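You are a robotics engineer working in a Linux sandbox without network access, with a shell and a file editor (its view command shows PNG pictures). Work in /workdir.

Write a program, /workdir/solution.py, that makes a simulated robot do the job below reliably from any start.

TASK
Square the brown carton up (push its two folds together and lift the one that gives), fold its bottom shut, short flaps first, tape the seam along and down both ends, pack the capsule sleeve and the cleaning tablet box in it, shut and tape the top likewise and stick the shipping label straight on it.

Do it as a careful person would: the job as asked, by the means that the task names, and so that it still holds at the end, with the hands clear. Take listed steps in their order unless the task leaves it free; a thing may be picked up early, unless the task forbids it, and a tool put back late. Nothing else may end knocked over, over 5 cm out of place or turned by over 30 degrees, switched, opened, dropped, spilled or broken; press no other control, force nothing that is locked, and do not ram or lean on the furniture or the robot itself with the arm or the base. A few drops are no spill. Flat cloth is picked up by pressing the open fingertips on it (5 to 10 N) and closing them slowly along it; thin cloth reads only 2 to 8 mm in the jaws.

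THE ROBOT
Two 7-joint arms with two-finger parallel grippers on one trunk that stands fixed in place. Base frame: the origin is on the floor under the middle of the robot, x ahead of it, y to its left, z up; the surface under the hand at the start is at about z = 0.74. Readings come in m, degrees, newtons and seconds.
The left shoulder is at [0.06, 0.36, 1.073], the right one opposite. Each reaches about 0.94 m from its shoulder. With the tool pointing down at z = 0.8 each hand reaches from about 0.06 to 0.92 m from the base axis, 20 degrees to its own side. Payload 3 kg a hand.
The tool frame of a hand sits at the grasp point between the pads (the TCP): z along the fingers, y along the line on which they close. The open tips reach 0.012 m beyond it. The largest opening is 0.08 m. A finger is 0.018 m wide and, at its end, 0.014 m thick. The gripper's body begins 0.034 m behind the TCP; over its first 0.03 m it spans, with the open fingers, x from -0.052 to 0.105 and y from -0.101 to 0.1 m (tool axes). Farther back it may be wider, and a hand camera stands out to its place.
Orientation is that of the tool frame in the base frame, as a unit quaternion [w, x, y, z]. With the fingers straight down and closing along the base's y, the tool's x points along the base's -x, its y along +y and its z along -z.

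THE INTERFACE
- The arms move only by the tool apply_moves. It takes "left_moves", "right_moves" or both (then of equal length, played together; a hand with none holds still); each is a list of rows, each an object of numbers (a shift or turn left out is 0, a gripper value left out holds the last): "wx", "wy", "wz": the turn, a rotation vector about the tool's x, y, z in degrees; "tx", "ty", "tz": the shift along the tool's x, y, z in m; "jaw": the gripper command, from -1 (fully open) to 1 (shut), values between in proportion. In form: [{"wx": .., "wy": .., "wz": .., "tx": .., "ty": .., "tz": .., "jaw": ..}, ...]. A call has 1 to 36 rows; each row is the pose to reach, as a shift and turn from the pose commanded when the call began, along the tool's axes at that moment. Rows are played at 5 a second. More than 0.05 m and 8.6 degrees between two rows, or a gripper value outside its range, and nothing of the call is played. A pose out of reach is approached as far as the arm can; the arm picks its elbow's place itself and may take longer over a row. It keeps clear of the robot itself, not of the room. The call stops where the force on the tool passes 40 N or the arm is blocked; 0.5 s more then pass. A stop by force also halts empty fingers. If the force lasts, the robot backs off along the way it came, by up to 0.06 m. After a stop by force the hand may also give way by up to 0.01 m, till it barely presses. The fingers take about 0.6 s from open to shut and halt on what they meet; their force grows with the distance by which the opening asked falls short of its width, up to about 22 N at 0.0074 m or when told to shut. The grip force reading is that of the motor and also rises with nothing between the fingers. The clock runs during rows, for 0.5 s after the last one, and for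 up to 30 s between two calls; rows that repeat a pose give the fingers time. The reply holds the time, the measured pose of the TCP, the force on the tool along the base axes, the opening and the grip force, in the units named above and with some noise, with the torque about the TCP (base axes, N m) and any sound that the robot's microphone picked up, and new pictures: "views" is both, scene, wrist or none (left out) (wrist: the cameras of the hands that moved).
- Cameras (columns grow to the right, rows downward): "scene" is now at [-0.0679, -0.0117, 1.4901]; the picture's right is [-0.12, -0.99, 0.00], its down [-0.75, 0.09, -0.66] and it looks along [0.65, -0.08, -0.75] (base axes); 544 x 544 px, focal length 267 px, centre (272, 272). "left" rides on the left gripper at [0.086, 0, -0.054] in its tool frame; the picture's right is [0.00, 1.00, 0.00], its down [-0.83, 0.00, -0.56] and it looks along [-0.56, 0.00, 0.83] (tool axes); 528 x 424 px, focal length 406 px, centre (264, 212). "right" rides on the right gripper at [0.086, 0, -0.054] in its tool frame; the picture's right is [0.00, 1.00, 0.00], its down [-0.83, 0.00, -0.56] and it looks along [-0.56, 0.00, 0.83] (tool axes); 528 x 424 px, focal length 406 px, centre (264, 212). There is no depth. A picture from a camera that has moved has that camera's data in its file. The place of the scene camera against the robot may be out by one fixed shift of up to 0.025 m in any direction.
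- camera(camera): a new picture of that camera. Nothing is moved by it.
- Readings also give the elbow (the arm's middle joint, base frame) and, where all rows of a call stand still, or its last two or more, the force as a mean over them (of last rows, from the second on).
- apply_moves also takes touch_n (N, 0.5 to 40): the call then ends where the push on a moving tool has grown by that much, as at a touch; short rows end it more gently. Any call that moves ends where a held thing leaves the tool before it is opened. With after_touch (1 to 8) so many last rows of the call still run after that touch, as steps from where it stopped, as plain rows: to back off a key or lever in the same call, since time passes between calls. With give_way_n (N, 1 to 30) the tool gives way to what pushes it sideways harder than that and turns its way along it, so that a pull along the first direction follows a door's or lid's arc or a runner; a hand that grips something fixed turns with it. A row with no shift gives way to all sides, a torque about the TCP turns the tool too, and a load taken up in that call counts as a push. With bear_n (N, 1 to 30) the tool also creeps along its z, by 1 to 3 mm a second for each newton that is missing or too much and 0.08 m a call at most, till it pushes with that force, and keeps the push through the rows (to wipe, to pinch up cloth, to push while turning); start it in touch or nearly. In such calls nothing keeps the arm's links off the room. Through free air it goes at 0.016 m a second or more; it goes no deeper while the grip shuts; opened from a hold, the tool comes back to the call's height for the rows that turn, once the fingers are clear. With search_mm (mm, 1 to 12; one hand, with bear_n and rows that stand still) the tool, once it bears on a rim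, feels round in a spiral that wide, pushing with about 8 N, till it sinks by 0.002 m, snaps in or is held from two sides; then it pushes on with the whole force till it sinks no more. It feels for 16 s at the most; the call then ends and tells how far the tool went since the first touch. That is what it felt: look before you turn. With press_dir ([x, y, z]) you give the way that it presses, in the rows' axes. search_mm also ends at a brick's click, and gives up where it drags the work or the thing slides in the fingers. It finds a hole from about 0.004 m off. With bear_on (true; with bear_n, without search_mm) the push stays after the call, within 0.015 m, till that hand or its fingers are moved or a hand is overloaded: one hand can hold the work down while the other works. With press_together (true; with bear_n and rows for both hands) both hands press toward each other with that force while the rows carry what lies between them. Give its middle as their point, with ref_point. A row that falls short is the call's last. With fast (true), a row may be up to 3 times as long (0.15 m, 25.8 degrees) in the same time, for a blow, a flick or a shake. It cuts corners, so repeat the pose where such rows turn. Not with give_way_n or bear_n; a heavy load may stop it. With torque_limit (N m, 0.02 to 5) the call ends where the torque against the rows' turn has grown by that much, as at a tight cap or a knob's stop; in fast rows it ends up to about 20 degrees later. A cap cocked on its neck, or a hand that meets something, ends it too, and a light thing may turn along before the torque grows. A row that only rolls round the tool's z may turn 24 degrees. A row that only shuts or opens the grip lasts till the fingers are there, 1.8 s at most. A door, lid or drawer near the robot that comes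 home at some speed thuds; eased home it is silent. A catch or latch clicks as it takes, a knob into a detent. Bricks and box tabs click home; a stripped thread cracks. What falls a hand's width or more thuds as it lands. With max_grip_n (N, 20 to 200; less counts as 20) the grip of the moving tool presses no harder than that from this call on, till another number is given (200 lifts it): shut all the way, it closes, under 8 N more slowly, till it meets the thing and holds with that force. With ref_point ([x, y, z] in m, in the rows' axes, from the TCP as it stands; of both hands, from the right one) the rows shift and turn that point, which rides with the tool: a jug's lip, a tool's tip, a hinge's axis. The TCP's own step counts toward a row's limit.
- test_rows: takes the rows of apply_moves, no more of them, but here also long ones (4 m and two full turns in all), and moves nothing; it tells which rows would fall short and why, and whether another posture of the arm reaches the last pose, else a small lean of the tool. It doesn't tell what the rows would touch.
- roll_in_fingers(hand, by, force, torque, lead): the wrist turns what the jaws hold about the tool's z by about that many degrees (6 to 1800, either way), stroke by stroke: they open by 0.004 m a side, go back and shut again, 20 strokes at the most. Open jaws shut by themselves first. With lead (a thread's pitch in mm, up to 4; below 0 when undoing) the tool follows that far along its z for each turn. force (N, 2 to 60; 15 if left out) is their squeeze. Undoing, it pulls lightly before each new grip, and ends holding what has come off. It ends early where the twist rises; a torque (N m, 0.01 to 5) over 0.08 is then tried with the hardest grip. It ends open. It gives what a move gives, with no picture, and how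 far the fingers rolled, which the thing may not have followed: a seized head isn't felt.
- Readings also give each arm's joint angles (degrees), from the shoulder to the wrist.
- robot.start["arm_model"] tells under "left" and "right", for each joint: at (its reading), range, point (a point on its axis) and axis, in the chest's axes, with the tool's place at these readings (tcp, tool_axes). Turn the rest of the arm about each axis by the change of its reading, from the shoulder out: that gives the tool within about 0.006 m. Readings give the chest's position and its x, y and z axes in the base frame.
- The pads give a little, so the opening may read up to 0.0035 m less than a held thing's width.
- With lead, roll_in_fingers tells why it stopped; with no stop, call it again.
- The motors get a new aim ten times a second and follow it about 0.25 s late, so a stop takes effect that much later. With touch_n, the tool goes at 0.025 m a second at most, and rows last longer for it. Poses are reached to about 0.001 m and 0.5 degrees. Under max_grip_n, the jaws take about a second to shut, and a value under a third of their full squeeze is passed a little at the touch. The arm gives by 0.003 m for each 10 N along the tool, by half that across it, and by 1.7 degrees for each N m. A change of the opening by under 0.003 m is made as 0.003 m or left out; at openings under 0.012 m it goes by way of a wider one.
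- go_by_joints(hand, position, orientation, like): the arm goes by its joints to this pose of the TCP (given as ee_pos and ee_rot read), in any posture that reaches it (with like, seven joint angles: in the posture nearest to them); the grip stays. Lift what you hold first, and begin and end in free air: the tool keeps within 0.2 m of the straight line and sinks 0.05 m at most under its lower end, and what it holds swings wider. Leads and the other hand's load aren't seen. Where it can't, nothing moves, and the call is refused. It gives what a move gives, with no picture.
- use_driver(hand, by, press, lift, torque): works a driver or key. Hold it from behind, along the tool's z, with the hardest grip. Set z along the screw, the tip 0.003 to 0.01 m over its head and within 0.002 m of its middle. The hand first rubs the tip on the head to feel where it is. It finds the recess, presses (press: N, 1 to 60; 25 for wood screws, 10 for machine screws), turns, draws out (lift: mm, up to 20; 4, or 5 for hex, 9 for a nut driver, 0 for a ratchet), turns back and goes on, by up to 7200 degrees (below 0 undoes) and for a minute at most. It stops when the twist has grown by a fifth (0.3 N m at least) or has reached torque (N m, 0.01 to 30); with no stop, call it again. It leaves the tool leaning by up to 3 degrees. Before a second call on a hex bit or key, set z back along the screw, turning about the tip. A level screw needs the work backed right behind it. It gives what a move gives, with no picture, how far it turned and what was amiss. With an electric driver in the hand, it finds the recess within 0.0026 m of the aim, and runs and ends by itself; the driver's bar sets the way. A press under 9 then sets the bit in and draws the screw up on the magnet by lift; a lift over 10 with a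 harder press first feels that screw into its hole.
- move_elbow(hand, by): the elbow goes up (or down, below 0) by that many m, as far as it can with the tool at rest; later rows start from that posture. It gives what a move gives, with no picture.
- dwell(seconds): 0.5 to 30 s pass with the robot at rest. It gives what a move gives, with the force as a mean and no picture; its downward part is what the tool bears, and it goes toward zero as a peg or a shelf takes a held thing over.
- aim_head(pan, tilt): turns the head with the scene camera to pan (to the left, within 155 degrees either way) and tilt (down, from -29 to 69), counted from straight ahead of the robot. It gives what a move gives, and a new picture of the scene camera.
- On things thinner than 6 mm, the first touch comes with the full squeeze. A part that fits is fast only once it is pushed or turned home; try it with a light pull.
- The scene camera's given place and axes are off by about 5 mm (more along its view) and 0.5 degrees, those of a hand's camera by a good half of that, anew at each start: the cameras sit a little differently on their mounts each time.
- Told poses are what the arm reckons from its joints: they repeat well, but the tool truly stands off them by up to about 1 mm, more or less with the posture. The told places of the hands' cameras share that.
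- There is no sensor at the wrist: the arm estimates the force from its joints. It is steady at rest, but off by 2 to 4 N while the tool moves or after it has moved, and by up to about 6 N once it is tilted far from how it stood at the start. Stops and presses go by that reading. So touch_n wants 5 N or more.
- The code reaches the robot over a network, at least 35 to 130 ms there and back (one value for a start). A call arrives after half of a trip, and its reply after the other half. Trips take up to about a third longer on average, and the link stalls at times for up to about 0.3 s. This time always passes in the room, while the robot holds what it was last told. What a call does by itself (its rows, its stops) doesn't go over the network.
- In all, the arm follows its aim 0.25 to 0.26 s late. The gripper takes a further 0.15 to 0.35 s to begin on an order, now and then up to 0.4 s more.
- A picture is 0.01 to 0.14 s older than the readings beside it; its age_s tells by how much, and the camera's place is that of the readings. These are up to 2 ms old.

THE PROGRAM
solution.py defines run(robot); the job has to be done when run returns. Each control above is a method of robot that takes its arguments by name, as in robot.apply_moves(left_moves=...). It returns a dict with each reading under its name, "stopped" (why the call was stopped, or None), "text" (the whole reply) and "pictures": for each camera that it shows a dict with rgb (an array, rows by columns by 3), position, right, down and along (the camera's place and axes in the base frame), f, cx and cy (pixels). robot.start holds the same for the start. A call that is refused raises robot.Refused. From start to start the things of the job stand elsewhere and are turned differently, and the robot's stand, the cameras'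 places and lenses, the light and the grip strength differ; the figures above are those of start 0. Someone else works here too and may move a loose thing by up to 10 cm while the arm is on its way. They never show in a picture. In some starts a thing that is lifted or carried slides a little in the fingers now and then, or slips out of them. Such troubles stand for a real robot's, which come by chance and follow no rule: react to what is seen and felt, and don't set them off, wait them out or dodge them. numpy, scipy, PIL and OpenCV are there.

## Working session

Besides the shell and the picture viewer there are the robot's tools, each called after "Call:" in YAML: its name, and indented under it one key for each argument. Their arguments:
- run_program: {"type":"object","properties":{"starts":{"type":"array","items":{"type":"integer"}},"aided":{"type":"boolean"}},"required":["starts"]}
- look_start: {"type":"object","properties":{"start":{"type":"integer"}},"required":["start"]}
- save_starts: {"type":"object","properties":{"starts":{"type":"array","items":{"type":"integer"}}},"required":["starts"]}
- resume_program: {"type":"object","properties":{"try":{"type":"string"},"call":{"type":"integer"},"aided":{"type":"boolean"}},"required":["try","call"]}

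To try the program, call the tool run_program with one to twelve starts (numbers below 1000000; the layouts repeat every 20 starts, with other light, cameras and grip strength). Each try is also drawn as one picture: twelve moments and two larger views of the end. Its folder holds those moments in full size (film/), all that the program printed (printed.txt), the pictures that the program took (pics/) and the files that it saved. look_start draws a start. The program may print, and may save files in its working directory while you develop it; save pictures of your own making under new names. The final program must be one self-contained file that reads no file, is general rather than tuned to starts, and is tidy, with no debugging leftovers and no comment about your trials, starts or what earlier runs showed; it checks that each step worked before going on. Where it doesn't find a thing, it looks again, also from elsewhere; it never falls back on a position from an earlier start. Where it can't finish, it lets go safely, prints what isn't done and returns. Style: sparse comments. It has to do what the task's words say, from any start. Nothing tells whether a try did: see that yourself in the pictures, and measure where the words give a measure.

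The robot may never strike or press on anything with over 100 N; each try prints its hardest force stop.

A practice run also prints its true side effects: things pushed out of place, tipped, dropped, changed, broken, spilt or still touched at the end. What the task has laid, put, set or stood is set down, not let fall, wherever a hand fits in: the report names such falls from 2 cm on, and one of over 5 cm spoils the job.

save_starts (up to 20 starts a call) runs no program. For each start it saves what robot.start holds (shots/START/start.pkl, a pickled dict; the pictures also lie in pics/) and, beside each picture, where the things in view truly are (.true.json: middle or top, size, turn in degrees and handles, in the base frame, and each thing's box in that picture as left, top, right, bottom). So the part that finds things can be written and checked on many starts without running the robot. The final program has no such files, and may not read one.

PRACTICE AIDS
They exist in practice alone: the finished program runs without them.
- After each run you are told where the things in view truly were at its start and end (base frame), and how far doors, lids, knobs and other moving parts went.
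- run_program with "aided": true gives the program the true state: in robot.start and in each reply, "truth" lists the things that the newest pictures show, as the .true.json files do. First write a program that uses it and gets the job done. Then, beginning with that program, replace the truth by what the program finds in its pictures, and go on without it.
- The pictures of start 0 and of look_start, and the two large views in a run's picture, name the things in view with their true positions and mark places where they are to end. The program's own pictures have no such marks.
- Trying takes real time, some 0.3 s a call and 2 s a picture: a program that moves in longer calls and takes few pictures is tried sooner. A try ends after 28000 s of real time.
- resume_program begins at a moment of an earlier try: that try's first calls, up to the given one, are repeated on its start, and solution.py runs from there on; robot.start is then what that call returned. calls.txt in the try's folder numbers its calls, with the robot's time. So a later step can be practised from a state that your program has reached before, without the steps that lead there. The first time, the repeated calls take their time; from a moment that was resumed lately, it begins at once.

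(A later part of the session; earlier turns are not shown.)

Call:
resume_program:
  try: "189_start14005"
  call: 320
  aided: true

```text
start 14005: the program ran to its end; ended at 993 s after 61 calls; force stops 0; side effects: cleaning tablet box was let fall 3 cm into its place; picture: runs/193_start14005/film.png
truly, at the start (base frame, m): capsule sleeve middle [0.49, 0.011, 0.76], turned -178.0 degrees; brown carton inside top [0.38, -0.151, 0.813], turned -84.0 degrees; cleaning tablet box middle [0.643, -0.125, 0.757], turned -69.0 degrees; shipping label middle [0.685, 0.177, 0.815], turned -102.0 degrees; long dark post middle [0.615, 0.355, 0.832], turned -90.0 degrees; label feeder middle [0.711, 0.171, 0.777], turned -102.0 degrees; long dark post middle [0.615, 0.405, 0.832], turned -90.0 degrees; brown carton back wall middle [0.438, -0.286, 0.751], turned to 178.0 degrees (shut 90.0, open 0.0); brown carton back bottom flap middle [0.352, -0.294, 0.751], turned to 0.0 degrees (shut 90.0, open 0.0); brown carton back top flap middle [0.524, -0.277, 0.751], turned to 0.0 degrees (shut 90.0, open 0.0); brass thumb nut middle [0.535, 0.36, 0.75], turned -90.0 degrees; brown carton left wall middle [0.421, -0.116, 0.748], turned to 2.0 degrees (shut 90.0, open 0.0); brown carton front bottom flap middle [0.338, -0.155, 0.742], turned to 0.0 degrees (shut 90.0, open 0.0); red tape gun middle [0.494, -0.471, 0.769], turned 2.0 degrees; brown carton front top flap middle [0.51, -0.138, 0.742], turned to 0.0 degrees (shut 90.0, open 0.0); short pale post middle [0.615, 0.455, 0.818], turned -90.0 degrees
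truly, at the end (base frame, m): brown carton middle [0.501, -0.102, 0.792], turned -92.0 degrees; shipping label middle [0.685, 0.177, 0.815], turned -102.0 degrees; brown carton left top flap middle [0.431, -0.034, 0.839], turned to 90.0 degrees (shut 90.0, open 0.0); brown carton right top flap middle [0.426, -0.166, 0.839], turned to 90.0 degrees (shut 90.0, open 0.0); brown carton left wall middle [0.433, 0.002, 0.792], turned to 89.7 degrees (shut 90.0, open 0.0); brown carton right wall middle [0.425, -0.202, 0.792], turned to 89.7 degrees (shut 90.0, open 0.0); brown carton back top flap middle [0.393, -0.099, 0.843], turned to 90.3 degrees (shut 90.0, open 0.0); brown carton front top flap middle [0.465, -0.101, 0.843], turned to 90.3 degrees (shut 90.0, open 0.0); brown carton left bottom flap middle [0.431, -0.034, 0.745], turned to 89.7 degrees (shut 90.0, open 0.0); brown carton back wall middle [0.357, -0.097, 0.792], turned to 90.3 degrees (shut 90.0, open 0.0); red tape gun middle [0.487, -0.467, 0.769], turned 1.0 degrees; label feeder middle [0.711, 0.171, 0.777], turned -102.0 degrees; brass thumb nut middle [0.535, 0.36, 0.75], turned -90.0 degrees; long dark post middle [0.615, 0.355, 0.832], turned -90.0 degrees; long dark post middle [0.615, 0.405, 0.832], turned -90.0 degrees; brass thumb nut middle [0.535, 0.415, 0.75], turned -90.0 degrees
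truly, parts that move: brown carton back wall turns from 90 (shut) to 0 (open) degrees: 178 at the start, 47.7 to 178 on the way, 90.3 at the end; brown carton back bottom flap turns from 90 (shut) to 0 (open) degrees: 0 at the start, 0 to 90.4 on the way, 90 at the end; brown carton back top flap turns from 90 (shut) to 0 (open) degrees: 0 at the start, -111.8 to 90.3 on the way, 90.3 at the end; brown carton left wall turns from 90 (shut) to 0 (open) degrees: 2 at the start, 2 to 132.3 on the way, 89.7 at the end; brown carton front bottom flap turns from 90 (shut) to 0 (open) degrees: 0 at the start, 0 to 90.4 on the way, 90 at the end; brown carton front top flap turns from 90 (shut) to 0 (open) degrees: 0 at the start, -111.5 to 90.3 on the way, 90.3 at the end; brown carton left bottom flap turns from 90 (shut) to 0 (open) degrees: 0 at the start, 0 to 151.6 on the way, 89.7 at the end; brown carton left top flap turns from 90 (shut) to 0 (open) degrees: 0 at the start, 0 to 134.5 on the way, 90 at the end
14 tape the top t0 c320
  car 0.434 -0.053 [-6.5] m0.89 err 1 0 0.5 bb90 bt90 bw90 lb90 lt90 lw90
  car 0.434 -0.054 [-6.1] m0.92 err 1 -0 0.9 bb90 bt90 bw90 lb90 lt90 lw90
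  fallen 339 0.188 -0.233 -14 z0.771 p2 r2 m0.83 3 | true 0.190 -0.233 -15 z0.769 tilt 0
  ! 345 stopped in row 17 (right hand): the force on the tool changed by as much as was asked; the commanded
  MOVED gun calls 345 346 t902 [ 0.285 -0.24   0.769] [ 0.421 -0.393  0.769] tcp 0.05>0.06
  MOVED gun calls 346 347 t906 [ 0.421 -0.393  0.769] [ 0.487 -0.467  0.769] tcp 0.06>0.06
  fallen 360 0.393 -0.486 2 z0.769 p1 r3 m0.93 4 | true 0.394 -0.485 1 z0.769 tilt 0
  car 0.434 -0.054 [-6.5 90.  90. ] m0.92 err 1 -0 0.5 bb90 bt90 bw90 lb90 lt90 lw90
  confirm car [-1 -4 0] 0.8807
  MOVED cap calls 371 372 t973 [ 0.46  -0.066  0.767] [ 0.457 -0.11   0.767] tcp 0.13>0.13
  MOVED tab calls 371 372 t973 [ 0.408 -0.049  0.765] [ 0.403 -0.098  0.765] tcp 0.13>0.13
  car 0.429 -0.100 [-1.4 90.  90. ] m0.91 err 1 -0 0.8 bb90 bt90 bw90 lb90 lt90 lw90
  tails [0.329 0.403]
END 15
```

```bash
cd /workdir && cp final_v15.py solution.py
```

```text
(no output)
```

```bash
cd /workdir && cmp solution.py runs/192_start15019/solution.py && echo same; grep -nE "open\(|pickle|truth|note\(|imwrite|\.save\(|TODO|debug" solution.py; grep -nE "^(import|from) " solution.py; grep -n "print(" solution.py; grep -n "#" solution.py; python -m pyflakes solution.py 2>/dev/null
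```

```text
same
2:import collections
3:import contextlib
4:import itertools
5:from functools import partial
7:import cv2
8:import numpy as np
9:from scipy import ndimage
10:from scipy.spatial.transform import Rotation, Slerp
1831:                print(f"Trouble in the step '{step.what}': {trouble}")
1851:        print("Not done: " + "; ".join(undone) if undone else "The job is done.")
18:# A place is (x, y, yaw). The carton's x runs across its seam, its y along it.
317:# Two edges at which a finger's dark tip meets its white shank: tool frame, y from the pad.
624:# Poses are (position, rotation) of a hand, in the axes of the thing that they work on.
690:# Quarter turns of the carton: its middle's height before and after, where it is clamped, the hands' first pitch and their slant.
```

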